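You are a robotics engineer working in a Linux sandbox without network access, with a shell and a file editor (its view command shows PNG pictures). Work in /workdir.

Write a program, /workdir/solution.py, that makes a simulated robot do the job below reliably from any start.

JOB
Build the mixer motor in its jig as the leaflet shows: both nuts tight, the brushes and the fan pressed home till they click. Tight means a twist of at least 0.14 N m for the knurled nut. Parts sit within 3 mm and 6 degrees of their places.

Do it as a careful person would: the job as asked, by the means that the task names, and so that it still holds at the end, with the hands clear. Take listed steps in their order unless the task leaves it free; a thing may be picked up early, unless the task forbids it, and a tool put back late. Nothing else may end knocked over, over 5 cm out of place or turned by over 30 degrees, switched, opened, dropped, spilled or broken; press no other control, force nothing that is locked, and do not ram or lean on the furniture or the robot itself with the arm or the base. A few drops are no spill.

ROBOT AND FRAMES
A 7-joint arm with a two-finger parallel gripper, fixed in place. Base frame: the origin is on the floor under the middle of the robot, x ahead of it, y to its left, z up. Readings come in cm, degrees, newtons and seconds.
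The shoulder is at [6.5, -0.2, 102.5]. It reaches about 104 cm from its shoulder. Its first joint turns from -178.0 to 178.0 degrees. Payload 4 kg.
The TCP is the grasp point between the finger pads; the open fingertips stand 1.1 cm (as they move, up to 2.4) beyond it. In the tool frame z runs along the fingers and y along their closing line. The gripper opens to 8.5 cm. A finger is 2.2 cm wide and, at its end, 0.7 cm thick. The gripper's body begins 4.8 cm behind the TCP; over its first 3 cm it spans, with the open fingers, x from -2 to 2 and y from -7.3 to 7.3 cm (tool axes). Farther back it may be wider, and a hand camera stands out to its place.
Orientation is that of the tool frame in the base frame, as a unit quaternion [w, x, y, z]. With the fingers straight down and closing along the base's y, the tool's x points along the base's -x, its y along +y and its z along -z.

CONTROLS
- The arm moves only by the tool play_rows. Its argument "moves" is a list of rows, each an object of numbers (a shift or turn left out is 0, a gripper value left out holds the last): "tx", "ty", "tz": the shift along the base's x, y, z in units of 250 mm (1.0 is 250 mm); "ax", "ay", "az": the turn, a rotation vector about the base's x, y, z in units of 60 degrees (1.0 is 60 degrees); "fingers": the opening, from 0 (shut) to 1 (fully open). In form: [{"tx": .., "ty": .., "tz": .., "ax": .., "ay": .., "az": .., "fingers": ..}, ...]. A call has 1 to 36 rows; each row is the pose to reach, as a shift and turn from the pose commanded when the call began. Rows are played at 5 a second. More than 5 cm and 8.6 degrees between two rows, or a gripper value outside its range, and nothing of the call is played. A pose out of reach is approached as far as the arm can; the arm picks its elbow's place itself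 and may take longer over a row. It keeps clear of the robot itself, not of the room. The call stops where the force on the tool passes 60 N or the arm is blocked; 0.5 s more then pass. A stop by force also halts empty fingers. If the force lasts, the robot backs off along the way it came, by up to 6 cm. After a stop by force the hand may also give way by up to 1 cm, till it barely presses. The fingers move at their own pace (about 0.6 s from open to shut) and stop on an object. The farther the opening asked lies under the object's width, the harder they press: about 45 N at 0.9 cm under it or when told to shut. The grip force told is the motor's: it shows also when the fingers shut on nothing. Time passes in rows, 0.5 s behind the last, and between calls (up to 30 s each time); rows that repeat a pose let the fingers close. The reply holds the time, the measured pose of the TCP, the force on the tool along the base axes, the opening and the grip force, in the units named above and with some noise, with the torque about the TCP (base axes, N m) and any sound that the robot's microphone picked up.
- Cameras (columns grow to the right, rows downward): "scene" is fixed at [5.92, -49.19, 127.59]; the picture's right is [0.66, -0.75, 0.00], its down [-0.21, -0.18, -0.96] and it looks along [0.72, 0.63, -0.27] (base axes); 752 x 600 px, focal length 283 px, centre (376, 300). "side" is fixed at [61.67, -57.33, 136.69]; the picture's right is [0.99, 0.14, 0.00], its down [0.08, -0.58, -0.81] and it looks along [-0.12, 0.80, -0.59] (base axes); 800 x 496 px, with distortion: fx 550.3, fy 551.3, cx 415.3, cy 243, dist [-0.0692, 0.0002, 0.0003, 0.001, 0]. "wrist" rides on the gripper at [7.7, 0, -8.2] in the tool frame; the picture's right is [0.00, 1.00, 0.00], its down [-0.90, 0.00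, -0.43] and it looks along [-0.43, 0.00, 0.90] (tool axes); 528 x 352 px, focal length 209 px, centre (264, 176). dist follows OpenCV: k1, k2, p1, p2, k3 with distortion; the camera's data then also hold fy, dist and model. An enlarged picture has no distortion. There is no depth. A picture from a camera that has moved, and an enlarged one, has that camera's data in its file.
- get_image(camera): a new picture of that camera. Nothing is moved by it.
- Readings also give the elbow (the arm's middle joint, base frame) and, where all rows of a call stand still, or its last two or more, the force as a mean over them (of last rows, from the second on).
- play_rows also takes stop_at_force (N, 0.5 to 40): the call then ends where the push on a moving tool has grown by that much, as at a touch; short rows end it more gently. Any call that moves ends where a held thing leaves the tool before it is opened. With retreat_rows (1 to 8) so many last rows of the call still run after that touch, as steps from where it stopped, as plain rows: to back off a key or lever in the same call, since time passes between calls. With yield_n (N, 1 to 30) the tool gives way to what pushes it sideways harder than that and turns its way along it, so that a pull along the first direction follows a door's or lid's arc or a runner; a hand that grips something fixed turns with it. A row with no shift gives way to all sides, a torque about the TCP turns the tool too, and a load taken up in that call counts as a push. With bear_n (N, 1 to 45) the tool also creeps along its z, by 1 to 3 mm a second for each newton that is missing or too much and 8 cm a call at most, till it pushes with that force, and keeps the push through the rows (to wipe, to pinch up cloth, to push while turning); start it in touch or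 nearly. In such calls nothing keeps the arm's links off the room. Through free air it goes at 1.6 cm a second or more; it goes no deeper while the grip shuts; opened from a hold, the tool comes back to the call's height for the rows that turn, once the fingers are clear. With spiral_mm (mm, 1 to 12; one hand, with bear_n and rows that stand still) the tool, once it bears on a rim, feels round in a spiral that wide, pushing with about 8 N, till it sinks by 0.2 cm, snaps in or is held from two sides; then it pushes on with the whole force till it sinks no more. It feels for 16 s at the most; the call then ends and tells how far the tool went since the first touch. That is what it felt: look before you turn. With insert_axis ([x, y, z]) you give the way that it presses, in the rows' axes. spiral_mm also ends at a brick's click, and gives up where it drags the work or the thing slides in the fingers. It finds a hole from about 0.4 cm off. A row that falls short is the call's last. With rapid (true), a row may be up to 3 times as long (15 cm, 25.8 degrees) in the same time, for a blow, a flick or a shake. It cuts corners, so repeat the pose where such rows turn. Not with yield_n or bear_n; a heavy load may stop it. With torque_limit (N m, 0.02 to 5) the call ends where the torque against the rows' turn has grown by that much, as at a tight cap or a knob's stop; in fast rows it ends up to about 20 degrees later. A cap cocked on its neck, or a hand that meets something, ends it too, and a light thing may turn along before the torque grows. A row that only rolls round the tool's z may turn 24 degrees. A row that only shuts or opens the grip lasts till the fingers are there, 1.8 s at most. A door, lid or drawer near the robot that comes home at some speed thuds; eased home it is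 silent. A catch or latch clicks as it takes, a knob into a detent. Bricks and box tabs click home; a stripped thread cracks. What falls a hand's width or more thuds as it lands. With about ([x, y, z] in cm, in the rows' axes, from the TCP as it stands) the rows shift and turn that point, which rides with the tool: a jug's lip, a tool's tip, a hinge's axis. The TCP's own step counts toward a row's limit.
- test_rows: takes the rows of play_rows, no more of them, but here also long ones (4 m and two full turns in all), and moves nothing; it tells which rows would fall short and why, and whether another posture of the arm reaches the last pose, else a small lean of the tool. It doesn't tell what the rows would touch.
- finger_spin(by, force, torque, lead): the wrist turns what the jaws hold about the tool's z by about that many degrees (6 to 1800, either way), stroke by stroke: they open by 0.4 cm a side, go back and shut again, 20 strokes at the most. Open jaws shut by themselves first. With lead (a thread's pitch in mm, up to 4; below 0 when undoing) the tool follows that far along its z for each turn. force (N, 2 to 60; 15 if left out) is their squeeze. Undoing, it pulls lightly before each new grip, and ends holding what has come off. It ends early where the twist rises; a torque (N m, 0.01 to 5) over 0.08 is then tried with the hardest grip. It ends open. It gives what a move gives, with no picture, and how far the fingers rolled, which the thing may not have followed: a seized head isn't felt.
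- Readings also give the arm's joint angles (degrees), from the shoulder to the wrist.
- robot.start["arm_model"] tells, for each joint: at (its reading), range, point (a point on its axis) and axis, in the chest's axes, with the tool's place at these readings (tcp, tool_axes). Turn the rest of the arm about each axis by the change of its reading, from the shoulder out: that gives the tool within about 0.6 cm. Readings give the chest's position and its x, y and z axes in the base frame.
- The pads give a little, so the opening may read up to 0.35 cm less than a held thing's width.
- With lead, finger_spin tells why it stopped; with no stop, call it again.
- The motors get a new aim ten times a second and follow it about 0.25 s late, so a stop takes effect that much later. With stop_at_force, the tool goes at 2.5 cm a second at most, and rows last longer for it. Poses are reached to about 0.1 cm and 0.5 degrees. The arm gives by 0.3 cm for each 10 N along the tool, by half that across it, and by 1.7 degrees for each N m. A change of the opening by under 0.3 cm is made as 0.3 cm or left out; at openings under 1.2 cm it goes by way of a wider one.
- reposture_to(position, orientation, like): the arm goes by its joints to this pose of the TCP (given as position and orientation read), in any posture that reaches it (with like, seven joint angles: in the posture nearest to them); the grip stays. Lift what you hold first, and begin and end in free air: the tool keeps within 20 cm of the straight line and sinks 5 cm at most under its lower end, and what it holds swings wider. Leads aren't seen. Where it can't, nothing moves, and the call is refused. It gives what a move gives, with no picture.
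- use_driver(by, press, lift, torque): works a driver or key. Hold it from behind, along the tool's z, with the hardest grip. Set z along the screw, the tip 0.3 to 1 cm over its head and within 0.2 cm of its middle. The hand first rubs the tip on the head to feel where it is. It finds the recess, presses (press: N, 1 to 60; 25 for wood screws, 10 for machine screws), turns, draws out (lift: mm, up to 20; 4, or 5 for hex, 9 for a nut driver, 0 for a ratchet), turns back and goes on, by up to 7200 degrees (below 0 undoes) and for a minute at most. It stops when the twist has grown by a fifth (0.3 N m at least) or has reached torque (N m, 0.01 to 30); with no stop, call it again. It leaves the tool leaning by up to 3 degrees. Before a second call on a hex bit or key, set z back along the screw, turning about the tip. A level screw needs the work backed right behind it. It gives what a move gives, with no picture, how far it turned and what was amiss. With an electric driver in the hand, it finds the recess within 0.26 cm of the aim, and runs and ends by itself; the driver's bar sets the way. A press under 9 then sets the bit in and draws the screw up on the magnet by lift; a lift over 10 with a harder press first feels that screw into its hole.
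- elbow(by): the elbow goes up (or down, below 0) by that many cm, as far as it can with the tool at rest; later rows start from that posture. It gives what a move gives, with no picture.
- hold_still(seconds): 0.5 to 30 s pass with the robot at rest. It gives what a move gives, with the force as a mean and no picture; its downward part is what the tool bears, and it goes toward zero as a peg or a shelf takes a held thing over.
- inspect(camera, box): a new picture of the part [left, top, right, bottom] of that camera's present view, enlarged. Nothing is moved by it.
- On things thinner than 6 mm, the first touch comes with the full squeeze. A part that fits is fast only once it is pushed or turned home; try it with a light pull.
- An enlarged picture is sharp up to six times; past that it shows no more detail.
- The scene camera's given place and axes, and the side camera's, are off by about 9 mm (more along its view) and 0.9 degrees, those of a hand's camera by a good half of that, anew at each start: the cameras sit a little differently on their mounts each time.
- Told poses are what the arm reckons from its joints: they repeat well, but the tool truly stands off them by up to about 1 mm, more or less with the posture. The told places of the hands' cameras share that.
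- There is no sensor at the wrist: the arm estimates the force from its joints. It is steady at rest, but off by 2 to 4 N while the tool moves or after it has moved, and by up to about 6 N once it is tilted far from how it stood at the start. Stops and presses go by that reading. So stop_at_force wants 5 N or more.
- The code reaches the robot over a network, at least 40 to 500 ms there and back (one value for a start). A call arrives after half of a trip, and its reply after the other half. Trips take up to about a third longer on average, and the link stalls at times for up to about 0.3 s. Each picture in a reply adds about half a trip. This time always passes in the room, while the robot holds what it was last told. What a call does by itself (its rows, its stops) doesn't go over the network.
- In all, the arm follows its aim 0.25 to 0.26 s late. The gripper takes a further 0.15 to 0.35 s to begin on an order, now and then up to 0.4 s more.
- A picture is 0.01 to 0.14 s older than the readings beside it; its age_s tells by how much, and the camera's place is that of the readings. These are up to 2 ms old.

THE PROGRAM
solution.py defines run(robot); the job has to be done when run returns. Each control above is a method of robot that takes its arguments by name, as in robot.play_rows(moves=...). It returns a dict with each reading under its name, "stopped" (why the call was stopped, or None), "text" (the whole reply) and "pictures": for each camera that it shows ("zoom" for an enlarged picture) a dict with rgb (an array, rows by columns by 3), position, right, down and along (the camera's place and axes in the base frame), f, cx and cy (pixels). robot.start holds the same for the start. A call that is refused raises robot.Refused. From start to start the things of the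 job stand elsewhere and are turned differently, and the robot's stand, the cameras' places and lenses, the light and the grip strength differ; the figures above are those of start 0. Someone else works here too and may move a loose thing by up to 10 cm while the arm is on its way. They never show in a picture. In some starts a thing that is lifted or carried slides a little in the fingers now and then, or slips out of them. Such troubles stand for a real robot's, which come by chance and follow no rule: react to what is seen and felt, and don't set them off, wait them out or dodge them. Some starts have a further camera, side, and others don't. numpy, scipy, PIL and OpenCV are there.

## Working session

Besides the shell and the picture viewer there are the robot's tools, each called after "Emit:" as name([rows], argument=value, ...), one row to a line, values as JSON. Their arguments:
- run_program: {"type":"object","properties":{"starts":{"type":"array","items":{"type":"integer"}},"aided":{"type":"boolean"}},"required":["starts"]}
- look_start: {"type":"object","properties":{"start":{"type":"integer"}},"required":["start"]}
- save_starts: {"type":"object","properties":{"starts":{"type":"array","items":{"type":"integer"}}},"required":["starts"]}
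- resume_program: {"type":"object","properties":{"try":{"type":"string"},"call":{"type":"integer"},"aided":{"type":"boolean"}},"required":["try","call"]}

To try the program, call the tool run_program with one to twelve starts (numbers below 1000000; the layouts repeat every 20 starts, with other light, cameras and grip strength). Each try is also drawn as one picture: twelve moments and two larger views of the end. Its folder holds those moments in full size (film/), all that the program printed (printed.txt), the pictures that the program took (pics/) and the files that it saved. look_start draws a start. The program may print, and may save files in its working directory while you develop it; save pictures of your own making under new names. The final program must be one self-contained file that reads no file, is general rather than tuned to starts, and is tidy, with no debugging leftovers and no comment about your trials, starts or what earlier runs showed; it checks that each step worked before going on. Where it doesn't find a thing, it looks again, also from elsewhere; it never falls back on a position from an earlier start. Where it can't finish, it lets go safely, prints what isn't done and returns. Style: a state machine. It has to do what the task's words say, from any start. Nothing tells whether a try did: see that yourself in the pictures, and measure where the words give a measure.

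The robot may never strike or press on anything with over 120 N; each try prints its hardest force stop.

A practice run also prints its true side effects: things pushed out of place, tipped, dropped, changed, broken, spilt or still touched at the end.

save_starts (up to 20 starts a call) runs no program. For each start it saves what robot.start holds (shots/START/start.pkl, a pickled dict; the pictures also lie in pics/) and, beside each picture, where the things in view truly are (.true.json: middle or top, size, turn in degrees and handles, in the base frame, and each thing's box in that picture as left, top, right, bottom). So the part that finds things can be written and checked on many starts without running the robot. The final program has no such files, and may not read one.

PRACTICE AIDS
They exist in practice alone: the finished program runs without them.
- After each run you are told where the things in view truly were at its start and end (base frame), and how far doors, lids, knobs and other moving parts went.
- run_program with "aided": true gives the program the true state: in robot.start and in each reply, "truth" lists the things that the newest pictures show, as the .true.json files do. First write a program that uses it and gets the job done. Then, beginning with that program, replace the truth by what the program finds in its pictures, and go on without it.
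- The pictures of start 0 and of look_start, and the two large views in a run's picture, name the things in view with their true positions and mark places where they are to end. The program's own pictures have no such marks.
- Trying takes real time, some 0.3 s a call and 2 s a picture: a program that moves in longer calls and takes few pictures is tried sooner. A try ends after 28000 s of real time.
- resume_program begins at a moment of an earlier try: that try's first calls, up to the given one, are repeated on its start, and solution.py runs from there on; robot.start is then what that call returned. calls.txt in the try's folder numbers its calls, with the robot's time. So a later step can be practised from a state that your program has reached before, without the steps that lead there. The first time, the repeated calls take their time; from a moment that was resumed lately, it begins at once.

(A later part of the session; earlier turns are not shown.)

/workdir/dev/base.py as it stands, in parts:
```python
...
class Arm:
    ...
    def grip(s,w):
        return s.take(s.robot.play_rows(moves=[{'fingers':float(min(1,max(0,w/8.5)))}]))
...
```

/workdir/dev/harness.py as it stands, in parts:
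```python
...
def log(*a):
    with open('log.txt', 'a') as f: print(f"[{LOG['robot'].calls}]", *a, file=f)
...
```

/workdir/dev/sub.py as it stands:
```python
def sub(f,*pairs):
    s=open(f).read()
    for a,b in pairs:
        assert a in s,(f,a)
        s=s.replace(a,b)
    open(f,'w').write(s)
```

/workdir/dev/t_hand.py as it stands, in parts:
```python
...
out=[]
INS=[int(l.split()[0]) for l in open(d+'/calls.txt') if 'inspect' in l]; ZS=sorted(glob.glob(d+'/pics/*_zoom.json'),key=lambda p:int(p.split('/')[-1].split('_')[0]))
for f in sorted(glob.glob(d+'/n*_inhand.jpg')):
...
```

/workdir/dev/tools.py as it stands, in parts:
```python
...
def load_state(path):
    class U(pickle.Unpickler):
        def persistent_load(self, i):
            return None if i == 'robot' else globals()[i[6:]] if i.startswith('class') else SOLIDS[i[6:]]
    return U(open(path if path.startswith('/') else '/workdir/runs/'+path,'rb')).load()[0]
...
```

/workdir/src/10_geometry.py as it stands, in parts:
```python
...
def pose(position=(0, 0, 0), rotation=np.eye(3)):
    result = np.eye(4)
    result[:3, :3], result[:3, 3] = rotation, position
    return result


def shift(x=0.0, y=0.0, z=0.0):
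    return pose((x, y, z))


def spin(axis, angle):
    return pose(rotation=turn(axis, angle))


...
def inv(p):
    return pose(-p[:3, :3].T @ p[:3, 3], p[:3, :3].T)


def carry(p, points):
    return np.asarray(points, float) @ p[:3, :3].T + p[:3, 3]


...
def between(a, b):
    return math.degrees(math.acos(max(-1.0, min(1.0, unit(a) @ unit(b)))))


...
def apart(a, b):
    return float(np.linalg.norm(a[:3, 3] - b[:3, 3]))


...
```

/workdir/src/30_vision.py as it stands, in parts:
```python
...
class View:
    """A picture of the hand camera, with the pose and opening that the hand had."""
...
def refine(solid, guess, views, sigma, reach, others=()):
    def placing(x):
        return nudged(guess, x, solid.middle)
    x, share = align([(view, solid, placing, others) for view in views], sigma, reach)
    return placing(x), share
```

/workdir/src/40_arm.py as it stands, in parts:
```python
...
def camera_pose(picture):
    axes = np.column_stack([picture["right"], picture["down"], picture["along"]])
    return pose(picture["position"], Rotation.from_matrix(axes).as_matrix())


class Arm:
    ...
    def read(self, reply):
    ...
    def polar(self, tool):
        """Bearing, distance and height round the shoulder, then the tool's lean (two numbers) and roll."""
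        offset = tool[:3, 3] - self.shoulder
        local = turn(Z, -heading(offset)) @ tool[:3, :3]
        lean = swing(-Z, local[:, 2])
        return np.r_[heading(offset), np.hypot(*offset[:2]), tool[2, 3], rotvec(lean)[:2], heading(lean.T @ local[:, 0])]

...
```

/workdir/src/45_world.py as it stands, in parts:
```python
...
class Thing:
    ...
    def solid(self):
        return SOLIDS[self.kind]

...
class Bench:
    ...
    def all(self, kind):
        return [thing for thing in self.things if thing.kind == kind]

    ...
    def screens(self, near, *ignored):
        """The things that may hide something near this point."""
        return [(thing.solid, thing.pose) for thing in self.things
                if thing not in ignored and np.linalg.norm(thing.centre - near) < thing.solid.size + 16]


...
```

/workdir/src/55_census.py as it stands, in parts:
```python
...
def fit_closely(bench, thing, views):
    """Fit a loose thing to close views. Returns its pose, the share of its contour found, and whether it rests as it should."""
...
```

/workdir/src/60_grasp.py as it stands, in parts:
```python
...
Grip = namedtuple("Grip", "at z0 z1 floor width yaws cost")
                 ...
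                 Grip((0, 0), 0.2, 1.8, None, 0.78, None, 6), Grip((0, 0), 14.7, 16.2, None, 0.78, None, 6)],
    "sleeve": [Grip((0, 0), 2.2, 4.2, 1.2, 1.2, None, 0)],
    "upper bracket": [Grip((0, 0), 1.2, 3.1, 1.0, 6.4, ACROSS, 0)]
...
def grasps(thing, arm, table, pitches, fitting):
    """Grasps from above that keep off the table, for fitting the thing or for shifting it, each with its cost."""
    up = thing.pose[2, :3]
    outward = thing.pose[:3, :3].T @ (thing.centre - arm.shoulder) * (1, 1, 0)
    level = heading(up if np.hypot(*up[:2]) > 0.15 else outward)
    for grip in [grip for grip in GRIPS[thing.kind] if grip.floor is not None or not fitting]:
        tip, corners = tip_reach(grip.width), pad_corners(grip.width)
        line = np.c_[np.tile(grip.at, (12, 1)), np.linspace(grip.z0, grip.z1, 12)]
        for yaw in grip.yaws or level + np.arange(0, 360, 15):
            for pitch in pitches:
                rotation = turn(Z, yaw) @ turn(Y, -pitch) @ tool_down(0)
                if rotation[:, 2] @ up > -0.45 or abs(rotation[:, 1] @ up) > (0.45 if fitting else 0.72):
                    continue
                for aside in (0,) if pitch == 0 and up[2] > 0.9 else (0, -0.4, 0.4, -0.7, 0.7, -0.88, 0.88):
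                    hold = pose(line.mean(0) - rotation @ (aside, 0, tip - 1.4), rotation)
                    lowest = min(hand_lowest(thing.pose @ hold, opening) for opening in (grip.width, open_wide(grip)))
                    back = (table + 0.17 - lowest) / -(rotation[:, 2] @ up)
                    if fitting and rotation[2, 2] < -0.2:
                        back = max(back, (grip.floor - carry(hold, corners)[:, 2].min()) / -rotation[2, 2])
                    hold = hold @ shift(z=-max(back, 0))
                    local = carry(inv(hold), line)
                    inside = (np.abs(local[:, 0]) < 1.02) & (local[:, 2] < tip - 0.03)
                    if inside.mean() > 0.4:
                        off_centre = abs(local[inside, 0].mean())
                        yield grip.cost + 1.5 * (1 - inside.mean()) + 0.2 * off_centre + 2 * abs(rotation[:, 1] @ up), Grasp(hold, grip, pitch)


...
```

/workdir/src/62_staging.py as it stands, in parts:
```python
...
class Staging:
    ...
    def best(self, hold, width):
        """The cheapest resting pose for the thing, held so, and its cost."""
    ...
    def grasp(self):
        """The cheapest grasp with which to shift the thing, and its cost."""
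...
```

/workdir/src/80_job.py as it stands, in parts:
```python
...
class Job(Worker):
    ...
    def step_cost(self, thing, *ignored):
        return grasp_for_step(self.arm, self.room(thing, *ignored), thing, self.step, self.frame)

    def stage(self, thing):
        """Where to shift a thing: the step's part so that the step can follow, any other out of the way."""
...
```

```bash
cd /workdir && sed -n 251,620p src/80_job.py
```

```text
        return "plan" if doubtful else "pick"

    def pick(self):
        self.take(*self.chosen)
        return "set_down" if self.staging else "bring"

    def set_down(self):
        """Put the thing in the hand down on bare table; or back where it was, if it is about to slip or nothing better is found."""
        arm, thing, goal = self.arm, self.held, None
        for _ in range(3):
            if not self.check_hold() and goal is not None:
                break
            at_origin = apart(arm.tool, shift(z=4) @ self.origin) < 0.5
            placed = None if self.unsure and at_origin else self.stage(thing).best(self.hold, self.grasp.grip.width)[1]
            goal = self.origin if placed is None else placed @ self.hold
            goal = shift(z=max(0.0, self.bench.height + 0.12 - hand_lowest(goal, self.grasp.grip.width))) @ goal
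            note("set down", back=placed is None, at=goal[:3, 3], polar=arm.polar(goal))
            if placed is None and at_origin:
                break
            self.travel(shift(z=3 if placed is not None else 4) @ goal)
        if self.edge_on(shift(z=0.7) @ goal, 0.5, 9):
            arm.go(shift(z=0.5) @ goal, 0.2)
            arm.go(goal, 0.1, stop_at_force=7)
        self.check_hold(least=1)
        self.let_go()
        thing.examined, thing.flat, thing.shifts = False, True, thing.shifts + (placed is not None)
        arm.go(arm.tool @ shift(z=-4.5), 0.8)
        return "choose"

    # -- fitting a part

    @property
    def home(self):
        """The part's place in the motor, as the hand camera last had it."""
        return self.bias @ self.frame @ self.placing.home

    @property
    def way(self):
        return self.frame[:3, :3] @ self.step.way

    def goal(self, short):
        """The tool's pose with the held part this far short of home."""
        return pose(-self.way * short) @ self.home @ self.hold

    def shortfall(self):
        placed = self.arm.tool @ inv(self.hold) if self.held else self.part.pose
        return float((self.home[:3, 3] - placed[:3, 3]) @ self.way)

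    def bring(self):
        """Settle how the part, as it lies in the fingers now, is to go in, and carry it to the motor."""
        self.check_hold()
        if self.unsure:
            raise Trouble(f"the {self.step.kind} has slid too far in the fingers")
        placing = best_placing(self.arm, self.room(), self.step, self.frame, self.hold, self.grasp.grip.width)
        if placing.home is None:
            raise Trouble(f"the {self.step.kind} can't be fitted as it is held")
        self.bias, self.placing = np.eye(4), placing
        note("placing", cost=placing.cost, drop=placing.drop, polar=self.arm.polar(self.goal(0)))
        self.arm.heard, self.fast, self.mends = [], self.step.kind not in MENDS, 0
        self.travel(self.goal(self.step.lead + self.step.hover))
        self.entering = True
        return "aim"

    def anchor(self, view, point, reach=9.0, kinds=None):
        """How the motor's parts round this point stand off their recorded places, as this view has them."""
        def moved(x):
            return pose(point) @ twist(x) @ pose(-point)

        sights = []
        for thing in [self.jig] + self.done:
            if kinds is None or thing.kind in kinds:
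                near = thing.solid.within(lambda p, q=carry(inv(thing.pose), point): np.linalg.norm(p - q, axis=1) < reach)
                sights.append((view, near, lambda x, at=thing.pose: moved(x) @ at, self.bench.screens(point, thing)))
        x, share = align(sights, (0.1, 0.1, 0.04, 0.05, 0.05, 0.3), 0.35)
        note("anchor", x=x, share=share, show=([view], [(s[1], s[2](x)) for s in sights]))
        return moved(x)

    def backed_off(self):
        """The tool's pose with the part drawn straight back to where it is aimed from."""
        return pose(-self.way * max(0.0, self.step.lead + self.step.hover - self.shortfall())) @ self.arm.tool

    def heed_slide(self, least):
        if self.check_hold(least=least) or self.unsure:
            self.arm.go(self.backed_off(), 0.5)
            raise Trouble(f"the {self.step.kind} has slid in the fingers", "bring")

    def aim(self):
        """Look at the part and its place together, and line them up."""
        arm, step = self.arm, self.step
        self.heed_slide(0)
        entry = carry(self.frame @ self.placing.home, (0, 0, 0)) - self.way * step.lead
        around = entry + step.guide[0] * np.array([(a, b, 0) for a in (-0.6, 0.6) for b in (-0.6, 0.6)] + [(0, 0, -0.8)])
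        self.bias = self.anchor(arm.look_at(around, 0.5), entry, *step.guide)
        self.line_up()
        if step.kind == "brush":
            return "plug"
        self.heed_slide(1)
        return "insert"

    def line_up(self):
        """Creep up to the entry, correcting as the part comes on."""
        arm, step = self.arm, self.step
        for gap in (0.9, 0.5, 0.35, 0.25, 0.2, 0.2):
            arm.go(self.goal(step.lead + gap), 0.4 if gap > 0.6 else 0.2)
            off = carry(arm.tool @ inv(self.hold), (0, 0, 0)) - carry(self.goal(step.lead + gap) @ inv(self.hold), (0, 0, 0))
            if gap < 0.4 and np.linalg.norm(np.cross(off, self.way)) < 0.04:
                break
        note("aimed", gap=gap, off=off)

    def feed(self, end):
        """Go on, slowly at first, until the part is this far short of home. Returns whether it got there."""
        first = max(end, self.shortfall() - 0.9)
        return self.edge_on(self.goal(first), 0.1) and (first == end or self.edge_on(self.goal(end), 0.3))

    def insert(self):
        """Feed the part in. Where it is held up, see whether it has slid, and try a little to each side."""
        arm, step, drop = self.arm, self.step, self.placing.drop
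        tries, centre, deepest = 0, self.bias, self.shortfall()
        side, enough = unit(np.cross(self.way, self.frame[:3, 0])), max(drop, step.tight) + 0.25
        while not self.feed(drop if drop > 0.4 else -0.4) and self.shortfall() > enough:
            slid = self.check_hold(least=1)
            short = self.shortfall()
            note("held up", short=short, force=arm.force, tries=tries)
            if tries == len(PECKS) or slid and farthest(self.held.solid, arm.tool @ inv(self.hold), self.goal(short) @ inv(self.hold)) > 0.8:
                raise Trouble(f"the {step.title} does not go in")
            if short < enough:
                break
            if short < deepest - 0.6:
                tries, centre, deepest = 0, self.bias, short
            arm.go(pose(-self.way * 0.4) @ arm.tool, 0.2)
            radius, angle = PECKS[tries]
            self.bias, tries = pose(turn(self.way, angle) @ side * radius * (not slid)) @ centre, tries + 1
            arm.go(self.goal(short + 0.3), 0.1)
        note("inserted", short=self.shortfall(), force=arm.force, off=arm.tool[:3, 3] - self.goal(0)[:3, 3])
        if step.kind == "bearing":
            self.press(self.goal(0), 12, 0.3 if step.title == "lower bearing" else None)
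        if step.kind == "fan":
            self.press(self.goal(0), 46)
        if step.kind in ("bearing", "nut"):
            self.let_go()
            return MENDS[step.kind]
        return "release"

    def press(self, home, most, slack=None):
        """Push toward this pose of the tool, on its line, till a click is heard or the force is `most`; then ease off.

        With `slack`, a stop that near to the pose will do; held up farther off, the tool feels round in a small circle.
        Returns how far short of the pose it stopped.
        """
        arm, way, side = self.arm, self.way, unit(np.cross(self.way, self.frame[:3, 0]))
        arm.aim, start, rest = arm.tool, arm.tool, arm.force
        offsets, offset, gain, stride = iter(CIRCLES), np.zeros(3), 0.0, 0.0
        for _ in range(70):
            error = home[:3, 3] + offset - arm.tool[:3, 3]
            ahead, pushing = error @ way, (rest - arm.force) @ way
            note("push", short=ahead, off=error - way * ahead, force=arm.force, sound=arm.heard)
            if "snap" in arm.heard or ahead < -0.45 or slack and ahead < slack and gain < 0.03 and pushing > 20:
                break
            if pushing > most - 1.5:
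                radius, angle = next(offsets, (None, None))
                if slack is None or ahead < slack or radius is None:
                    break
                error = error - offset
                offset = turn(way, angle) @ side * radius
                error = error + offset
            stride = np.clip((most - pushing) / 24, -0.1, 0.55 if gain > 0.6 * stride > 0 and ahead > 1.1 else 0.25)
            before = arm.tool[:3, 3]
            if not arm.push(way * stride + 0.8 * (error - way * ahead), 0.2):
                break
            gain = (arm.tool[:3, 3] - before) @ way
        eased_off = pose(way * ((arm.tool[:3, 3] - start[:3, 3]) @ way) + offset) @ start
        arm.play(arm.line(arm.aim, eased_off, 0.4), base=arm.aim)
        return ahead

    def seat(self):
        """Press a bearing, or a fan that has not clicked, home with the fingertips; a cocked bearing also at its rim."""
        arm, thing, short = self.arm, self.part, max(self.shortfall(), 0.0)
        opening = 1.1 if self.step.title == "upper bearing" else 0.5
        rotation = (self.home @ self.chosen[1].hold)[:3, :3]
        edge = -1.1 if rotation[2, 0] > 0.2 else 0
        goal = pose(carry(self.home, (0, 0, thing.solid.high[2])) - rotation @ (edge, 0, tip_reach(opening)), rotation)
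        if self.mends:
            self.travel(shift(z=short + 3) @ goal, opening)
        else:
            arm.go(shift(z=1.3) @ arm.tool, 0.4)
            arm.set_fingers(opening)
        for aside in (0,) if not edge else (0.65, -0.65, 0) if self.mends else (0, 0.65, -0.65, 0):
            spot = pose(unit(rotation[:, 0] * (1, 1, 0)) * aside) @ goal
            arm.go(shift(z=short + 0.5) @ spot, 0.3)
            arm.go(shift(z=short + 0.3) @ spot, 0.1)
            arm.go(shift(z=-0.2) @ spot, 0.1, stop_at_force=6)
            left = self.press(spot, 46 if self.mends or not edge else 36, 0.07 if thing.kind == "bearing" and not aside else None)
            note("seated", aside=aside, left=left)
            if left < 0.08 and not aside:
                break
            arm.go(shift(z=0.6) @ arm.tool, 0.3)
        arm.go(shift(z=4) @ arm.tool, 0.8)
        return "verify"

    def screw(self):
        """Take a nut that sits on its stud squarely, and turn it down tight."""
        arm, grasp = self.arm, self.chosen[1]
        tool = pose(-self.way * max(self.shortfall(), 0.0)) @ self.home @ grasp.hold
        if self.mends:
            self.travel(shift(z=3) @ tool, open_wide(grasp.grip))
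        if apart(arm.tool, tool) > 0.08 or between(arm.tool[:3, 2], tool[:3, 2]) > 1.5:
            self.edge_on(tool, 0.2)
        for _ in range(4):
            arm.read(arm.robot.finger_spin(by=900, force=15, torque=0.25, lead=1.0))
            note("spun", width=arm.opening, left=(arm.tool[:3, 3] - (self.home @ grasp.hold)[:3, 3]), text=arm.stopped)
            if arm.stopped:
                break
        self.fast, arm.aim = "torque asked for" in (arm.stopped or ""), arm.tool
        arm.go(shift(z=4) @ arm.tool, 0.8)
        return "verify"

    def give(self):
        """How far the top of the motor has given way to the part."""
        top = self.done[7]
        view = self.arm.look_at(top.skin[::10], 1.0)
        shifts = np.arange(-0.6, 1.2, 0.04)
        scores = sweep(top.solid, self.bias @ top.pose, shifts[:, None] * self.way, [view], 0.08, self.bench.screens(top.centre, top))
        note("give", shift=shifts[scores.argmax()], score=scores.max(), show=([view], [(top.solid, pose(shifts[scores.argmax()] * self.way) @ self.bias @ top.pose)]))
        return shifts[scores.argmax()]

    def plug(self):
        """Slide a brush part way into its holder. A miss is seen, not felt: the motor tips that easily."""
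        arm, step, centre = self.arm, self.step, self.bias
        across = np.cross(Z, self.way)
        for aside, up in BRUSH_TRIES:
            if aside or up:
                self.bias = pose(across * aside + Z * up) @ centre
                self.line_up()
            arm.push(self.way * (self.shortfall() - step.lead + 0.55), 0.09)
            if self.shortfall() + self.give() < step.lead - 0.22:
                break
            arm.push(-self.way * 0.85, 0.15)
            if self.give() < -0.15:
                break
        else:
            raise Trouble("the brush finds no way in")
        for reach in (0.15, 0.25, 0.35):
            arm.push(self.way * (self.shortfall() - 0.8), 0.09)
            if self.shortfall() + self.give() < 0.97:
                break
            wiggle = [pose(d * reach * k) @ arm.aim for d in (Z, across, Z) for k in (0.5, 1, 0.5, 0, -0.5, -1, -0.5, 0)]
            arm.play(wiggle, base=arm.aim)
        short = self.shortfall()
        self.let_go()
        self.part.pose = pose(-self.way * short) @ self.frame @ self.placing.home
        arm.go(shift(z=4) @ arm.tool, 0.5)
        return "pinch"

    def pinch(self):
        """Squeeze a brush home: one finger on its cap, the other behind the upper bracket."""
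        arm, brush, top = self.arm, self.part, self.done[7]
        home = self.frame @ self.placing.home
        width = 6.76
        poses = [home @ shift(3.2) @ spin(Z, -12 * side) @ pose((-1.41, -2.15 * side, 0.4), tool_down(yaw))
                 for side in (1, -1) for yaw in (90, -90)]
        tips = min(poses, key=lambda tool: strain(arm, tool @ shift(z=-2)))
        self.travel(tips @ shift(z=-7.5), FULL_OPEN)
        view = arm.look_at(np.vstack([top.skin[::10], brush.skin[::10]]), 0.8)
        bias = self.anchor(view, top.centre, 6.0, ("upper bracket",))
        shorts, screens = np.arange(-0.1, 1.5, 0.04), self.bench.screens(brush.centre, brush)
        found = []
        for sag in (0, 3, 6, 9, 12):
            placed = bias @ home @ shift(1.2, 0, 0.7) @ spin(Y, -sag) @ shift(-1.2, 0, -0.7)
            scores = sweep(brush.solid, placed, -shorts[:, None] * self.way, [view], 0.08, screens)
            found.append((scores.max(), shorts[scores.argmax()], 2.9 * math.tan(math.radians(sag)), placed))
        score, short, sag, placed = max(found, key=lambda f: f[0])
        note("brush stands", short=short, sag=sag, score=[f[0] for f in found], show=([view], [(brush.solid, pose(-self.way * short) @ placed)]))

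        def hand(left, opening, rise):
            """The pose with the outer finger on the cap of a brush that is `left` short of home."""
            return pose(Z * rise - self.way * (left + (width - opening) / 2)) @ bias @ tips @ shift(z=-tip_reach(opening))

        start = hand((short + FULL_OPEN - width) / 2, FULL_OPEN, -sag / 2)
        arm.go(shift(z=2.4) @ start, 0.6)
        arm.go(shift(z=2.0) @ start, 0.2)
        if not arm.go(start, 0.2, stop_at_force=7):
            note("pinch stopped", off=arm.tool[:3, 3] - start[:3, 3], force=arm.force)
        if sag > 0.2:
            arm.go(hand(short - 0.2, FULL_OPEN, -sag / 2), 0.1)
            arm.go(hand(short - 0.45, FULL_OPEN, sag / 2), 0.08)
            short -= 0.3
        last = -1.1
        for left in np.arange(short + 0.1, -1.2, -0.36):
            opening = width + max(left, 0)
            arm.play([hand(max(left, 0), opening, sag / 2)] * 2, width + left, base=arm.aim)
            note("push", left=left, width=arm.opening, force=arm.force, torque=arm.torque, sound=arm.heard)
            if left < last:
                break
            if "snap" in arm.heard:
                last = max(last, min(left, -0.1))
        arm.play([hand(0.8, FULL_OPEN, sag / 2)], FULL_OPEN, base=arm.aim)
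        arm.go(shift(z=5) @ arm.tool, 0.6)
        return "verify"

    def release(self):
        self.let_go()
        self.arm.go(shift(z=4) @ self.arm.tool, 0.8)
        return "verify"

    # -- checking a step

    def motor_views(self, margin):
        """Two views of the part, each set right by the parts that are in place."""
        views = self.views_of(self.part, margin)
        for view in views:
            view.tool = inv(self.anchor(view, self.part.pose[:3, 3])) @ view.tool
        return views

    def standing(self, placed):
        """How far a part in this pose is short of home, and whether it is on its way there: in line and not tilted."""
        home, middle = self.frame @ self.placing.home, self.part.solid.middle
        offset = carry(home, middle) - carry(placed, middle)
        upright = between(placed[:3, 2], home[:3, 2]) < (14 if self.part.kind in MENDS else 5)
        return float(offset @ self.way), upright and np.linalg.norm(np.cross(offset, self.way)) < 0.4

    def verify(self):
        """See that the part sits in its place, and has clicked or is tight if it should be."""
        thing = self.part
        thing.pose = self.frame @ self.placing.home
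        views, screens = self.motor_views(2.0), self.bench.screens(thing.centre, thing)
        placed, share = refine(thing.solid, thing.pose, views, (0.1, 0.1, 0.2, 3, 3, 2), 0.4, screens)
        note("verified", thing, placed, share, views, local=(inv(self.frame) @ placed)[:3, 3], tilt=between(placed[:3, 2], Z))
        short, in_line = self.standing(placed)
        if thing.kind == "bearing":
            self.fast = short < 0.06 and between(placed[:3, 2], Z) < 4
        self.fast = self.fast or thing.kind in ("brush", "fan") and "snap" in self.arm.heard
        if share < (0.3 if self.mends else 0.38) or short > 0.24 or not in_line:
            raise Trouble(f"the {self.step.title} is not in its place", "trace")
        if not self.fast and self.mends < 3:
            self.mends += 1
            raise Trouble(f"the {self.step.title} is not fast", MENDS[thing.kind])
        if not self.fast:
            self.flaws.append(f"the {self.step.title} is not fast")
        thing.pose = refine(thing.solid, thing.pose, views, (0.1, 0.1, 0.002, 0.02, 0.02, 1), 0.3, screens)[0]
        thing.fitted = True
        self.done.append(thing)
        self.troubles, self.searches = 0, 1
        return "choose"

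    def trace(self):
        """Look for the part all along its way into the motor, and choose how to go on from there."""
        thing, lead, home = self.part, self.step.lead, self.frame @ self.placing.home
        thing.pose = pose(-self.way * lead / 2) @ home
        views, screens = self.motor_views(2.5 + lead / 2), self.bench.screens(thing.centre, thing)
        guesses = [nudged(home, np.r_[-self.way * short, turn(Z, yaw) @ X * tilt], thing.solid.middle)
                   for short in np.arange(0, lead + 1.1, 1.0) for tilt, yaw in [(0, 0)] + [(8, yaw) for yaw in range(0, 360, 90)]]
        tried = sorted((search(thing.solid, guess, views, 0.75, 0.15, (0,), 0.6, screens) for guess in guesses), key=lambda pair: -pair[1])
        placed, share = max((refine(thing.solid, guess, views, (0.3, 0.3, 0.3, 6, 6, 5), 0.3, screens) for guess, _ in tried[:4]),
                            key=lambda pair: pair[1])
        note("traced", thing, placed, share, views, standing=self.standing(placed))
        if share < 0.36:
            self.bench.things.remove(thing)
            return "survey"
        thing.pose, thing.shifts, self.mends = placed, 0, self.mends + 1
        short, in_line = self.standing(placed)
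        if in_line and short < 0.2:
            return "verify"
        return MENDS[thing.kind] if in_line and thing.kind in MENDS and short < lead - 0.1 else "choose"
```

```bash
cd /workdir && cat dev/tools.py dev/sub.py; cat /tmp/t2.py; cat dev/t_close.py; cat lg tr
```

```text
import sys, pickle, glob, json
sys.path.insert(0,'/workdir/dev')
_src=''.join(open(f).read() for f in sorted(glob.glob('/workdir/src/*.py')))
exec(compile(_src,'all_src','exec'),globals())
np.set_printoptions(precision=3,suppress=True,linewidth=200)
M0=pose([7.557,-0.03,-8.234],np.array([[0,1,0],[-0.90265,0,-0.43037],[-0.43037,0,0.90265]]).T)
class E:
    mount=M0.copy(); doubt=0.6
def campose(z):
    return pose(z['position'],Rotation.from_matrix(np.column_stack([z['right'],z['down'],z['along']])).as_matrix())
def mkview(z,eye=E): return View(z,campose(z)@inv(M0),z.get('w',8.5),eye)
def rectify(v,frame,half,res=0.02,grid=1.0):
    hx,hy=half
    xs=np.arange(-hx,hx,res); ys=np.arange(hy,-hy,-res)
    P=np.stack(np.meshgrid(xs,ys,[0.]),-1)[:,:,0]
    px=v.project(carry(frame,P)).astype(np.float32)
    im=cv2.remap(v.rgb,px[...,0],px[...,1],cv2.INTER_CUBIC)
    if grid:
        o=im.copy()
        for g in np.arange(-20,20,grid):
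            c=(255,0,0) if abs(g)<1e-6 else (0,255,0)
            cv2.line(o,(int(round((g+hx)/res)),0),(int(round((g+hx)/res)),5000),c,1); cv2.line(o,(0,int(round((hy-g)/res))),(5000,int(round((hy-g)/res))),c,1)
        im=cv2.addWeighted(im,0.7,o,0.3,0)
    return im
def overlay(v,items,sc=1.0,others=(),crop=False):
    im=cv2.resize(v.rgb,None,fx=sc,fy=sc,interpolation=cv2.INTER_CUBIC)
    for solid,at in items:
        e=v.visible(solid,at,others)
        for u,w in (v.project(carry(at,e[:,:3]))+0.5)*sc-0.5:
            cv2.circle(im,(int(u*16),int(w*16)),10,(0,255,0),-1,cv2.LINE_AA,4)
    return im
def sheet(ims,cols,out='/tmp/m1.png'):
    h=max(i.shape[0] for i in ims); w=max(i.shape[1] for i in ims)
    ims=[np.pad(i,((0,h-i.shape[0]),(0,w-i.shape[1]),(0,0))) for i in ims]
    while len(ims)%cols: ims.append(np.zeros_like(ims[0]))
    cv2.imwrite(out,np.vstack([np.hstack(ims[i:i+cols]) for i in range(0,len(ims),cols)])[...,::-1])
def loop_report(solid,pairs,spread=0.04):
    """per rim: outward and height correction from (view,pose) pairs"""
    for k,prism in enumerate(solid.prisms):
        for t,z in ((0,prism.z0),(1,prism.z1)):
            p,n=prism.outline(0.02); tree=cKDTree(np.c_[p+n*prism.flare*t,np.full(len(p),z)])
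            trs=[]
            for v,at in pairs:
                e=v.visible(solid,at); d,i=tree.query(e[:,:3]); m=(d<0.015)&(abs(e[:,5])<0.1)
                if m.sum()<5: continue
                e=e[m]; nn=np.c_[n[i[m]],np.zeros(m.sum())]
                tc=inv(v.camera)@at; tr=Trace(v,e,tc,0.2)
                J=[]
                for dd in (nn,np.tile(Z,(len(nn),1))):
                    J.append(((v.pixels(carry(tc,e[:,:3]+1e-3*dd))-tr.origin)*tr.normal).sum(1)/1e-3)
                trs.append((tr,np.stack(J,1)))
            if not trs: continue
            x=np.zeros(2)
            for sp in (spread,spread,spread,spread*.6,spread*.6,0.015,0.015,0.015):
                A=np.eye(2)*0.3; b=-0.3*x; W=[]
                for tr,J in trs:
                    g,w=tr.match(J@x,sp); Jc=J/tr.scale; A=A+Jc.T@(Jc*w[:,None]); b=b+Jc.T@(g*w); W.append(w)
                x=x+np.linalg.solve(A,b)
            W=np.concatenate(W); size=2*(prism.half+prism.flare*t)
            if W.mean()>0.15: print(f'  {k} {"cut" if prism.cut else "add"} at {prism.at} size {size} -> {size+2*x[0]}  z {z:.2f} -> {z+x[1]:.3f}  n={len(W)} w={W.mean():.2f}')
def load_state(path):
    class U(pickle.Unpickler):
        def persistent_load(self, i):
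            return None if i == 'robot' else globals()[i[6:]] if i.startswith('class') else SOLIDS[i[6:]]
    return U(open(path if path.startswith('/') else '/workdir/runs/'+path,'rb')).load()[0]
NAMES = {"lower bracket": "lower bracket", "sealed bearing": "bearing", "mixer armature": "armature", "air baffle": "air baffle", "field coil": "field coil", "upper bracket": "upper bracket", "spacer sleeve": "sleeve", "knurled nut": "nut", "carbon brush": "brush", "cooling fan": "fan", "drilled block": "block", "parts board": "board", "leaflet": "leaflet"}
def note(*a,**k): pass
def from_truth(t):
    kind = NAMES.get(t['name'])
    if not kind: return None
    R = turn(Z, t['yaw']); c = np.array(t['centre'], float)
    if kind == 'leaflet': return Thing(kind, pose(np.r_[c[:2], 72] - R @ Y * 9.65, R @ turn(X, 62.5)))
    if kind == 'brush': R = turn(Z, t['yaw'] + 90)
    elif t['tilt'] > 5: R = R @ turn(X, t['tilt'])
    th=Thing(kind, pose(c - R @ SOLIDS[kind].middle, R)); th.tilt=t['tilt']
    return th
def load_data(path):
    d=pickle.load(open(path+'/data.pkl','rb')); eye=Eye(d['told']); eye.mount=d['mount']; eye.doubt=0.25
    def mk(z): return View(dict(z,rgb=cv2.imdecode(z['png'],1)),z['tool'],z['w'],eye)
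    d['eye']=eye; d['survey']=[mk(z) for z in d['survey']]; d['mk']=mk
    d['things']=[x for x in map(from_truth,d.get('truth2',d['truth'])) if x]
    return d
def sub(f,*pairs):
    s=open(f).read()
    for a,b in pairs:
        assert a in s,(f,a)
        s=s.replace(a,b)
    open(f,'w').write(s)
exec(open('/workdir/dev/tools.py').read())
for f in sorted(glob.glob('runs/052_start102/s*_5_plan.pkl'))[:3]:
    j=load_state('/workdir/'+f); th=j.part; print(f,th.pose[:3,2],th.centre,j.step_cost(th)[0])
    st=j.stage(th); c,g=st.grasp(); print(c,g.pitch); c,p=st.best(g.hold,1.2); print(c,p[:3,2]); print({k:round(float(v),1) for k,v in st.sequels.items()})
    print(j.step_cost(Thing('sleeve',p),th))
# offline check of fit_closely on the 'located' looks of runs: python dev/t_close.py glob part nparts [kinds]
exec(open('/workdir/dev/tools.py').read())
import os,time
def pic_view(d,n,eye,w=8.5):
    z=json.load(open(f'{d}/pics/{n:03d}_zoom.json')); z['rgb']=cv2.imread(f'{d}/pics/{n:03d}_zoom.png')[...,::-1]
    return View(z,camera_pose(z)@inv(eye.told),w,eye)
def cases(pat,kinds=None):
    for d in sorted(glob.glob(pat)):
        ins=[int(l.split()[0]) for l in open(d+'/calls.txt') if 'inspect' in l]
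        states=sorted(glob.glob(d+'/s[0-9]*.pkl'))
        for m in re.finditer(r'\[(\d+)\] located (.*?) share ([\d.]+) at \[(.*?)\] moved \[(.*?)\].*?TRUE \[(.*?)\] tilt (\d+)',open(d+'/log.txt').read()):
            n=int(m[1])
            if kinds and m[2] not in kinds: continue
            yield d,n,m[2],float(m[3]),np.array(m[4].split(),float)-np.array(m[5].split(),float),np.array(m[6].split(','),float),int(m[7]),[s for s in states if int(os.path.basename(s)[1:5])<n-1][-1],[i for i in ins if i<=n][-2:]
def load_case(c):
    d,n,kind,share,was,T,tilt,st,ins=c
    job=load_state('/workdir/'+st); th=min(job.bench.all(kind),key=lambda t:np.linalg.norm(t.centre-was))
    return job,th,[pic_view(d,i,job.arm.eye) for i in ins]
if __name__=='__main__' and len(sys.argv)>3:
    for c in list(cases(sys.argv[1],sys.argv[4].split(',') if len(sys.argv)>4 else None))[int(sys.argv[2])::int(sys.argv[3])]:
        job,th,views=load_case(c); t=time.time()
        placed,share,flat=fit_closely(job.bench,th,views); t=time.time()-t
        sc=job.bench.screens(th.centre,th)
        single=[refine(th.solid,placed,[v],(0.08,0.08,0.02,0.2,0.2,0.3),0.25,sc) for v in views]
        e=carry(placed,th.solid.middle)-c[5]
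        print(c[0][5:],c[1],c[2].replace(' ','_'),f'{c[3]:.2f} {share:.2f} {np.mean([s for _,s in single]):.2f} {apart(single[0][0],single[1][0]):.2f} {np.hypot(*e[:2]):.2f} {e[2]:.2f} {between(placed[:3,2],Z):.0f} {c[6]} {int(flat)} {t:.1f}',flush=True)
#!/bin/bash
# lg run start from to [grep -v pattern] [width]
d=/workdir/runs/$1_start$2
awk -v a=${3:-0} -v b=${4:-99999} '{ if (match($0,/^\[[0-9]+\]/)) n=substr($0,2,RLENGTH-2)+0; if (n>=a && n<=b) print }' $d/log.txt | grep -v "changed by as much" | grep -v "${5:-^$}" | grep -v '^\[[0-9]*\] == \(pick\|bring\|insert\|release\|verify\|plan\)' | sed 's/  */ /g; s/\[ /[/g; s/ \]/]/g' | cut -c1-${6:-170}
#!/bin/bash
# tr run : troubles of all starts
for d in /workdir/runs/$1_start*; do echo "--- ${d##*start}: $(tail -1 $d/printed.txt | cut -c1-150)"; grep -h "TROUBLE\|MOVED\|LOST\|STOP\|JOINTS\|thud\|Error\|SLID\|REPOST" $d/log.txt | grep -v "changed by as much\|torque asked\|^.[0-9]. REPOST\|unsure=False\|has slid in the\|STOP.*left the tool" | cut -c1-${3:-130} | awk '!/JOINTS/ || n++<1' | head -${2:-8}; done
```

```bash
cd /workdir && cat > /tmp/e.py <<'EOF'
exec(open('/workdir/dev/sub.py').read())
sub('src/60_grasp.py',
("""                    back = (table + 0.17 - lowest) / -(rotation[:, 2] @ up)
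""","""                    clearance = 0.17 if between(rotation[:, 2], -up) < 15 else 0.09
                    back = (table + clearance - lowest) / -(rotation[:, 2] @ up)
"""),
("if inside.mean() > 0.4:","if inside.mean() > min(0.4, 0.6 / (grip.z1 - grip.z0)):"),
('''"sleeve": [Grip((0, 0), 2.2, 4.2, 1.2, 1.2, None, 0)],''','''"sleeve": [Grip((0, 0), 2.2, 4.2, 1.2, 1.2, None, 0), Grip((0, 0), 0, 2.0, None, 1.2, None, 0)],'''))
EOF
cp src/60_grasp.py /tmp/60_old.py; python /tmp/e.py; cat > /tmp/t2.py <<'EOF'
exec(open('/workdir/dev/tools.py').read())
import time
for f in ['runs/052_start102/s0356_5_plan.pkl','runs/052_start102/s0380_5_plan.pkl','runs/050_start62/s0283_5_plan.pkl']:
    j=load_state('/workdir/'+f); th=j.part; t=time.time(); c,g=j.step_cost(th); print(f,th.pose[:3,2],th.centre,c,g and g.pitch, j.arm.polar(th.pose)[:2])
    fl=Thing('sleeve',th.pose@shift(z=4.2)@spin(X,180)); c,g=j.step_cost(fl,th); print(' flipped',c,g and g.pitch)
    st=j.stage(th); c,g=st.grasp(); print(c,g.pitch); c,p=st.best(g.hold,1.2); print(c,p[:3,2]); print({k:round(float(v),1) for k,v in st.sequels.items()})
    print(j.step_cost(Thing('sleeve',p),th)[0],time.time()-t)
EOF
python /tmp/t2.py
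```

```text
runs/052_start102/s0356_5_plan.pkl [ 0.69   0.724 -0.   ] [26.094 40.412 72.581] inf None [64.38  43.121]
 flipped inf None
5.520558416431862 -90
3.9272274336265323 [-1.     0.002  0.   ]
{(0, 0, 9): 12.0, (0, 0, 8): 4.4, (0, 0, 10): 12.0, (0, 0, 7): 3.7, (0, 0, 11): 12.0, (0, 0, 6): 3.3, (0, 0, 0): 3.2, (0, 0, 5): 3.7, (1, 0, 7): 4.6, (1, 0, 6): 4.5, (1, 0, 8): 3.8, (1, 0, 5): 12.0, (1, 0, 9): 3.3, (1, 0, 4): 12.0, (0, 0, 1): 12.0, (1, 0, 10): 3.2, (2, 0, 8): 4.6, (2, 0, 9): 12.0, (1, 0, 3): 3.2, (2, 0, 7): 3.8, (2, 0, 10): 12.0, (2, 0, 6): 3.3, (2, 0, 11): 3.3, (0, 0, 4): 12.0, (3, 0, 6): 4.7, (3, 0, 7): 4.4, (3, 0, 5): 3.8, (3, 0, 8): 3.6, (2, 0, 5): 12.0, (3, 0, 4): 3.4, (4, 0, 7): 5.0, (4, 0, 6): 12.0, (2, 0, 0): 12.0, (4, 0, 8): 3.8, (4, 0, 5): 12.0, (3, 0, 9): 3.3, (4, 0, 9): 3.4, (4, 0, 4): 12.0, (3, 0, 3): 3.4, (1, 0, 11): 12.0, (1, 0, 2): 12.0, (4, 0, 10): 4.0, (3, 0, 10): 12.0, (4, 0, 3): 12.0, (5, 0, 9): 4.9, (5, 0, 8): 4.2, (5, 0, 10): 12.0, (5, 0, 7): 3.6, (2, 0, 4): 12.0, (5, 0, 11): 12.0, (2, 0, 1): 12.0, (5, 0, 6): 3.3, (3, 0, 2): 12.0, (0, 0, 2): 12.0, (5, 0, 0): 3.2, (4, 0, 11): 12.0, (5, 0, 5): 3.7, (3, 0, 11): 12.0, (0, 0, 3): 12.0, (4, 0, 2): 12.0, (5, 0, 1): 12.0, (1, 0, 0): 12.0, (1, 0, 1): 12.0, (5, 0, 4): 12.0, (3, 0, 1): 12.0, (4, 0, 0): 12.0, (2, 0, 3): 12.0, (2, 0, 2): 12.0, (3, 0, 0): 12.0, (4, 0, 1): 12.0, (5, 0, 3): 12.0, (5, 0, 2): 12.0}
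3.4306975663891746 12.65705919265747
runs/052_start102/s0380_5_plan.pkl [ 0.008 -1.     0.   ] [18.627 58.751 72.581] inf None [78.291 62.134]
 flipped inf None
2.563865844058 -40
0.31718832252697415 [0. 0. 1.]
{(0, 0, 9): 12.0, (0, 0, 8): 4.4, (0, 0, 10): 12.0, (0, 0, 7): 3.7, (0, 0, 11): 12.0, (0, 0, 6): 3.3, (0, 0, 0): 3.2, (0, 0, 5): 3.7, (0, 0, 1): 12.0, (1, 0, 8): 4.6, (1, 0, 9): 12.0, (1, 0, 7): 3.8, (1, 0, 10): 12.0, (0, 0, 4): 12.0, (1, 0, 6): 3.3, (1, 0, 11): 3.3, (1, 0, 5): 12.0, (1, 0, 0): 12.0, (2, 0, 7): 4.6, (2, 0, 6): 4.5, (2, 0, 8): 3.8, (2, 0, 5): 12.0, (2, 0, 9): 3.3, (2, 0, 4): 12.0, (3, 0, 9): 4.9, (3, 0, 8): 4.2, (3, 0, 10): 12.0, (3, 0, 7): 3.6, (1, 0, 4): 12.0, (3, 0, 11): 12.0, (2, 0, 10): 3.2, (0, 0, 2): 12.0, (1, 0, 1): 12.0, (2, 0, 3): 3.2, (3, 0, 6): 3.3, (3, 0, 0): 3.2, (4, 0, 6): 4.7, (4, 0, 7): 4.4, (4, 0, 5): 3.8, (4, 0, 8): 3.6, (5, 0, 7): 5.0, (5, 0, 6): 12.0, (0, 0, 3): 12.0, (5, 0, 8): 3.8, (5, 0, 5): 12.0, (4, 0, 4): 3.4, (3, 0, 5): 3.7, (5, 0, 9): 3.4, (4, 0, 9): 3.3, (5, 0, 4): 12.0, (4, 0, 3): 3.4, (2, 0, 11): 12.0, (5, 0, 10): 4.0, (3, 0, 1): 12.0, (2, 0, 2): 12.0, (4, 0, 10): 12.0, (5, 0, 3): 12.0, (4, 0, 2): 12.0, (5, 0, 11): 12.0, (3, 0, 4): 12.0, (4, 0, 11): 12.0, (5, 0, 2): 12.0, (1, 0, 2): 12.0, (1, 0, 3): 12.0, (2, 0, 1): 12.0, (2, 0, 0): 12.0, (3, 0, 3): 12.0, (3, 0, 2): 12.0, (4, 0, 0): 12.0, (4, 0, 1): 12.0, (5, 0, 1): 12.0, (5, 0, 0): 12.0, (0, 1, 0): 0.1}
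0.09876427974134636 15.699622631072998
runs/050_start62/s0283_5_plan.pkl [ 0.692  0.722 -0.   ] [26.107 40.527 72.487] inf None [64.443 43.241]
 flipped inf None
5.511312968638451 -90
3.923944822260579 [-1. -0.  0.]
{(0, 0, 9): 12.0, (0, 0, 8): 4.4, (0, 0, 10): 12.0, (0, 0, 7): 3.7, (0, 0, 11): 12.0, (0, 0, 6): 3.3, (0, 0, 0): 3.2, (0, 0, 5): 3.7, (1, 0, 7): 4.6, (1, 0, 6): 4.5, (1, 0, 8): 3.8, (1, 0, 5): 12.0, (1, 0, 9): 3.3, (1, 0, 4): 12.0, (0, 0, 1): 12.0, (1, 0, 10): 3.2, (2, 0, 8): 4.6, (2, 0, 9): 12.0, (2, 0, 7): 3.8, (2, 0, 10): 12.0, (1, 0, 3): 3.2, (2, 0, 6): 3.3, (2, 0, 11): 3.3, (0, 0, 4): 12.0, (3, 0, 6): 4.7, (3, 0, 7): 4.4, (3, 0, 5): 3.9, (3, 0, 8): 3.6, (2, 0, 5): 12.0, (3, 0, 4): 3.4, (2, 0, 0): 12.0, (4, 0, 7): 5.3, (4, 0, 6): 12.0, (4, 0, 8): 3.8, (4, 0, 5): 12.0, (3, 0, 9): 3.3, (4, 0, 9): 3.4, (4, 0, 4): 12.0, (3, 0, 3): 3.4, (1, 0, 11): 12.0, (1, 0, 2): 12.0, (4, 0, 10): 4.0, (3, 0, 10): 12.0, (4, 0, 3): 12.0, (5, 0, 9): 4.9, (5, 0, 8): 4.2, (5, 0, 10): 12.0, (2, 0, 4): 12.0, (5, 0, 7): 3.6, (5, 0, 11): 12.0, (2, 0, 1): 12.0, (5, 0, 6): 3.3, (0, 0, 2): 12.0, (3, 0, 2): 12.0, (5, 0, 0): 3.2, (4, 0, 11): 12.0, (5, 0, 5): 3.7, (3, 0, 11): 12.0, (0, 0, 3): 12.0, (4, 0, 2): 12.0, (5, 0, 1): 12.0, (1, 0, 0): 12.0, (1, 0, 1): 12.0, (5, 0, 4): 12.0, (3, 0, 1): 12.0, (4, 0, 0): 12.0, (2, 0, 3): 12.0, (2, 0, 2): 12.0, (3, 0, 0): 12.0, (4, 0, 1): 12.0, (5, 0, 3): 12.0, (5, 0, 2): 12.0}
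3.431822443577102 13.078698635101318
```

```bash
cd /workdir && head -5 runs/052_start111/calls.txt; ls runs/052_start111/pics | head -8; ls runs/052_start111/pics | wc -l; grep -c inspect runs/052_start111/calls.txt; ls runs/052_start111/pics | sed 's/.*_//' | sort | uniq -c; ls runs | tail -40; df -h /workdir | tail -1
```

```text
1 1.8 s play_rows
2 7.2 s reposture_to
3 10.8 s play_rows
4 11.2 s inspect
5 13.5 s play_rows
000_scene.json
000_scene.png
000_side.json
000_side.png
000_wrist.json
000_wrist.png
005_zoom.json
005_zoom.png
508
251
      1 scene.json
      1 scene.png
      1 side.json
      1 side.png
      1 wrist.json
      1 wrist.png
    251 zoom.json
    251 zoom.png
045_start33
045_start34
045_start35
045_start42
045_start43
045_start44
045_start45
045_start46
045_start47
045_start48
045_start49
046_start35
047_start43
048_start44
049_start42
050_start36
050_start37
050_start38
050_start39
050_start40
050_start54
050_start55
050_start62
050_start63
050_start64
050_start68
050_start69
051_start54
052_start101
052_start102
052_start104
052_start105
052_start106
052_start107
052_start110
052_start111
052_start112
052_start113
052_start114
052_start118
/dev/vda        252G  8.4G   73G  11% /
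```

```bash
cd /workdir && cat > dev/t_close.py <<'EOF'
# offline check of fit_closely on the 'located' looks of runs: python dev/t_close.py glob part nparts [kinds]
exec(open('/workdir/dev/tools.py').read())
import os,time
def pic_view(f,eye,w=8.5):
    z=json.load(open(f)); z['rgb']=cv2.imread(f[:-4]+'png')[...,::-1]
    return View(z,camera_pose(z)@inv(eye.told),w,eye)
def cases(pat,kinds=None):
    for d in sorted(glob.glob(pat)):
        ins=dict(zip([int(l.split()[0]) for l in open(d+'/calls.txt') if 'inspect' in l],sorted(glob.glob(d+'/pics/*_zoom.json'),key=lambda f:int(os.path.basename(f).split('_')[0]))))
        states=sorted(s for s in glob.glob(d+'/s[0-9]*.pkl') if s.endswith(('_choose.pkl','_plan.pkl')))
        for m in re.finditer(r'\[(\d+)\] located (.*?) share ([\d.]+) at \[(.*?)\] moved \[(.*?)\].*?TRUE \[(.*?)\] tilt (\d+)',open(d+'/log.txt').read()):
            n=int(m[1])
            if kinds and m[2] not in kinds: continue
            yield d,n,m[2],float(m[3]),np.array(m[4].split(),float)-np.array(m[5].split(),float),np.array(m[6].split(','),float),int(m[7]),[s for s in states if int(os.path.basename(s)[1:5])<n-1][-1],[f for i,f in ins.items() if i<=n][-2:]
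def load_case(c):
    d,n,kind,share,was,T,tilt,st,ins=c
    job=load_state('/workdir/'+st); th=min(job.bench.all(kind),key=lambda t:np.linalg.norm(t.centre-was))
    return job,th,[pic_view(f,job.arm.eye) for f in ins]
if __name__=='__main__' and len(sys.argv)>3:
    for c in list(cases(sys.argv[1],sys.argv[4].split(',') if len(sys.argv)>4 else None))[int(sys.argv[2])::int(sys.argv[3])]:
        job,th,views=load_case(c); t=time.time()
        placed,share,flat=fit_closely(job.bench,th,views); t=time.time()-t
        sc=job.bench.screens(th.centre,th)
        single=[refine(th.solid,placed,[v],(0.08,0.08,0.02,0.2,0.2,0.3),0.25,sc) for v in views]
        e=carry(placed,th.solid.middle)-c[5]
        print(c[0][5:],c[1],c[2].replace(' ','_'),f'{c[3]:.2f} {share:.2f} {np.mean([s for _,s in single]):.2f} {apart(single[0][0],single[1][0]):.2f} {np.hypot(*e[:2]):.2f} {e[2]:.2f} {between(placed[:3,2],Z):.0f} {c[6]} {int(flat)} {t:.1f}',flush=True)
EOF
export OMP_NUM_THREADS=1 OPENBLAS_NUM_THREADS=1; (python dev/t_close.py 'runs/052_*' 0 2 > /tmp/c0.txt &  python dev/t_close.py 'runs/052_*' 1 2 > /tmp/c1.txt; wait); cat /tmp/c0.txt /tmp/c1.txt | sort -k5 -n | head -30; wc -l /tmp/c?.txt; echo; cat /tmp/c?.txt | awk '$8>0.3 || $9>0.3 || $9<-0.3 || ($10-$11)^2>25'
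```

```text
052_start102 189 air_baffle 0.06 0.06 0.07 0.04 1.32 0.08 0 0 1 1.7
052_start104 539 nut 0.13 0.13 0.12 0.00 0.89 -0.08 66 0 0 1.3
052_start106 254 armature 0.16 0.16 0.17 0.02 47.09 0.91 81 88 0 2.0
052_start107 436 field_coil 0.19 0.19 0.20 0.03 1.05 0.53 3 90 0 1.5
052_start107 500 field_coil 0.20 0.20 0.21 0.04 0.59 1.68 14 90 0 1.5
052_start111 240 armature 0.33 0.33 0.37 0.08 0.12 0.00 90 90 1 0.4
052_start111 357 armature 0.35 0.35 0.38 0.05 0.13 -0.00 90 90 1 0.4
052_start102 181 air_baffle 0.37 0.37 0.38 0.05 0.04 0.08 0 0 1 1.7
052_start118 537 brush 0.38 0.38 0.51 0.12 0.02 0.01 0 90 1 0.9
052_start114 552 nut 0.39 0.39 0.55 0.09 0.06 -0.00 0 0 1 0.6
052_start111 381 armature 0.41 0.41 0.42 0.06 0.08 -0.01 90 90 1 0.4
052_start111 481 upper_bracket 0.41 0.41 0.53 0.08 0.14 0.07 0 0 1 0.3
052_start112 663 nut 0.41 0.41 0.64 0.09 0.06 0.04 0 0 1 0.7
052_start118 207 field_coil 0.41 0.41 0.48 0.04 0.08 0.01 0 0 1 0.2
052_start104 676 brush 0.42 0.42 0.55 0.06 0.14 0.03 0 90 1 1.0
052_start105 202 field_coil 0.42 0.42 0.54 0.05 0.12 -0.03 0 0 1 0.2
052_start118 264 armature 0.42 0.42 0.46 0.08 0.15 0.02 90 90 1 0.4
052_start104 307 sleeve 0.43 0.43 0.47 0.13 0.12 0.32 78 72 0 0.8
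052_start111 644 brush 0.43 0.43 0.46 0.03 0.07 0.02 0 90 1 1.0
052_start112 627 nut 0.43 0.43 0.65 0.09 0.03 0.04 0 0 1 0.7
052_start110 612 brush 0.44 0.44 0.53 0.06 0.01 -0.06 0 90 1 1.0
052_start111 511 bearing 0.44 0.44 0.54 0.07 0.07 0.07 0 0 1 0.1
052_start111 694 brush 0.44 0.44 0.47 0.04 0.08 0.02 0 90 1 1.0
052_start112 303 armature 0.44 0.44 0.46 0.05 0.18 0.04 90 90 1 0.3
052_start112 705 brush 0.44 0.44 0.51 0.10 0.13 0.04 0 90 1 1.1
052_start113 295 armature 0.44 0.44 0.48 0.07 0.08 -0.08 90 90 1 0.3
052_start113 518 nut 0.44 0.44 0.69 0.11 0.08 -0.06 0 0 1 0.6
052_start118 175 air_baffle 0.44 0.44 0.64 0.08 0.03 0.06 0 0 1 0.2
052_start101 248 armature 0.45 0.45 0.53 0.09 0.04 -0.04 90 90 1 0.3
052_start105 260 armature 0.45 0.45 0.45 0.01 0.03 -0.03 90 90 1 0.4
   98 /tmp/c0.txt
   98 /tmp/c1.txt
  196 total

052_start101 594 brush 0.56 0.56 0.58 0.03 0.13 -0.02 0 90 1 1.0
052_start104 307 sleeve 0.43 0.43 0.47 0.13 0.12 0.32 78 72 0 0.8
052_start104 671 brush 0.55 0.55 0.55 0.01 0.11 0.03 0 90 1 1.0
052_start104 724 brush 0.55 0.55 0.60 0.04 0.05 0.03 0 90 1 1.0
052_start105 515 brush 0.48 0.48 0.56 0.06 0.13 -0.03 0 90 1 0.9
052_start106 593 brush 0.52 0.52 0.54 0.02 0.06 0.01 0 90 1 1.2
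052_start107 500 field_coil 0.20 0.20 0.21 0.04 0.59 1.68 14 90 0 1.5
052_start111 644 brush 0.43 0.43 0.46 0.03 0.07 0.02 0 90 1 1.0
052_start112 705 brush 0.44 0.44 0.51 0.10 0.13 0.04 0 90 1 1.1
052_start113 555 brush 0.47 0.47 0.50 0.05 0.05 -0.06 0 90 1 0.9
052_start114 681 brush 0.45 0.45 0.50 0.05 0.13 -0.00 0 90 1 1.0
052_start118 537 brush 0.38 0.38 0.51 0.12 0.02 0.01 0 90 1 0.9
052_start101 519 brush 0.54 0.54 0.59 0.04 0.10 -0.02 0 90 1 1.1
052_start102 189 air_baffle 0.06 0.06 0.07 0.04 1.32 0.08 0 0 1 1.7
052_start104 331 sleeve 0.46 0.46 0.50 0.03 0.33 -0.61 90 73 1 0.4
052_start104 539 nut 0.13 0.13 0.12 0.00 0.89 -0.08 66 0 0 1.3
052_start104 676 brush 0.42 0.42 0.55 0.06 0.14 0.03 0 90 1 1.0
052_start105 564 brush 0.51 0.51 0.53 0.03 0.04 -0.03 0 90 1 1.1
052_start106 254 armature 0.16 0.16 0.17 0.02 47.09 0.91 81 88 0 2.0
052_start106 638 brush 0.54 0.54 0.55 0.03 0.06 0.01 0 90 1 1.0
052_start106 664 brush 0.48 0.48 0.53 0.06 0.09 0.01 0 90 1 1.4
052_start107 436 field_coil 0.19 0.19 0.20 0.03 1.05 0.53 3 90 0 1.5
052_start110 612 brush 0.44 0.44 0.53 0.06 0.01 -0.06 0 90 1 1.0
052_start110 701 brush 0.54 0.54 0.55 0.02 0.01 -0.06 0 90 1 1.0
052_start111 694 brush 0.44 0.44 0.47 0.04 0.08 0.02 0 90 1 1.0
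052_start112 700 brush 0.46 0.46 0.55 0.08 0.15 0.04 0 90 1 0.9
052_start112 762 brush 0.45 0.45 0.52 0.08 0.13 0.04 0 90 1 1.0
052_start113 608 brush 0.50 0.50 0.51 0.01 0.05 -0.19 15 75 0 1.5
052_start113 636 brush 0.51 0.51 0.52 0.02 0.06 -0.06 0 90 1 0.9
052_start114 591 brush 0.46 0.46 0.49 0.08 0.07 -0.00 0 90 1 1.0
052_start118 583 brush 0.51 0.51 0.54 0.03 0.10 0.01 0 90 1 0.9
```

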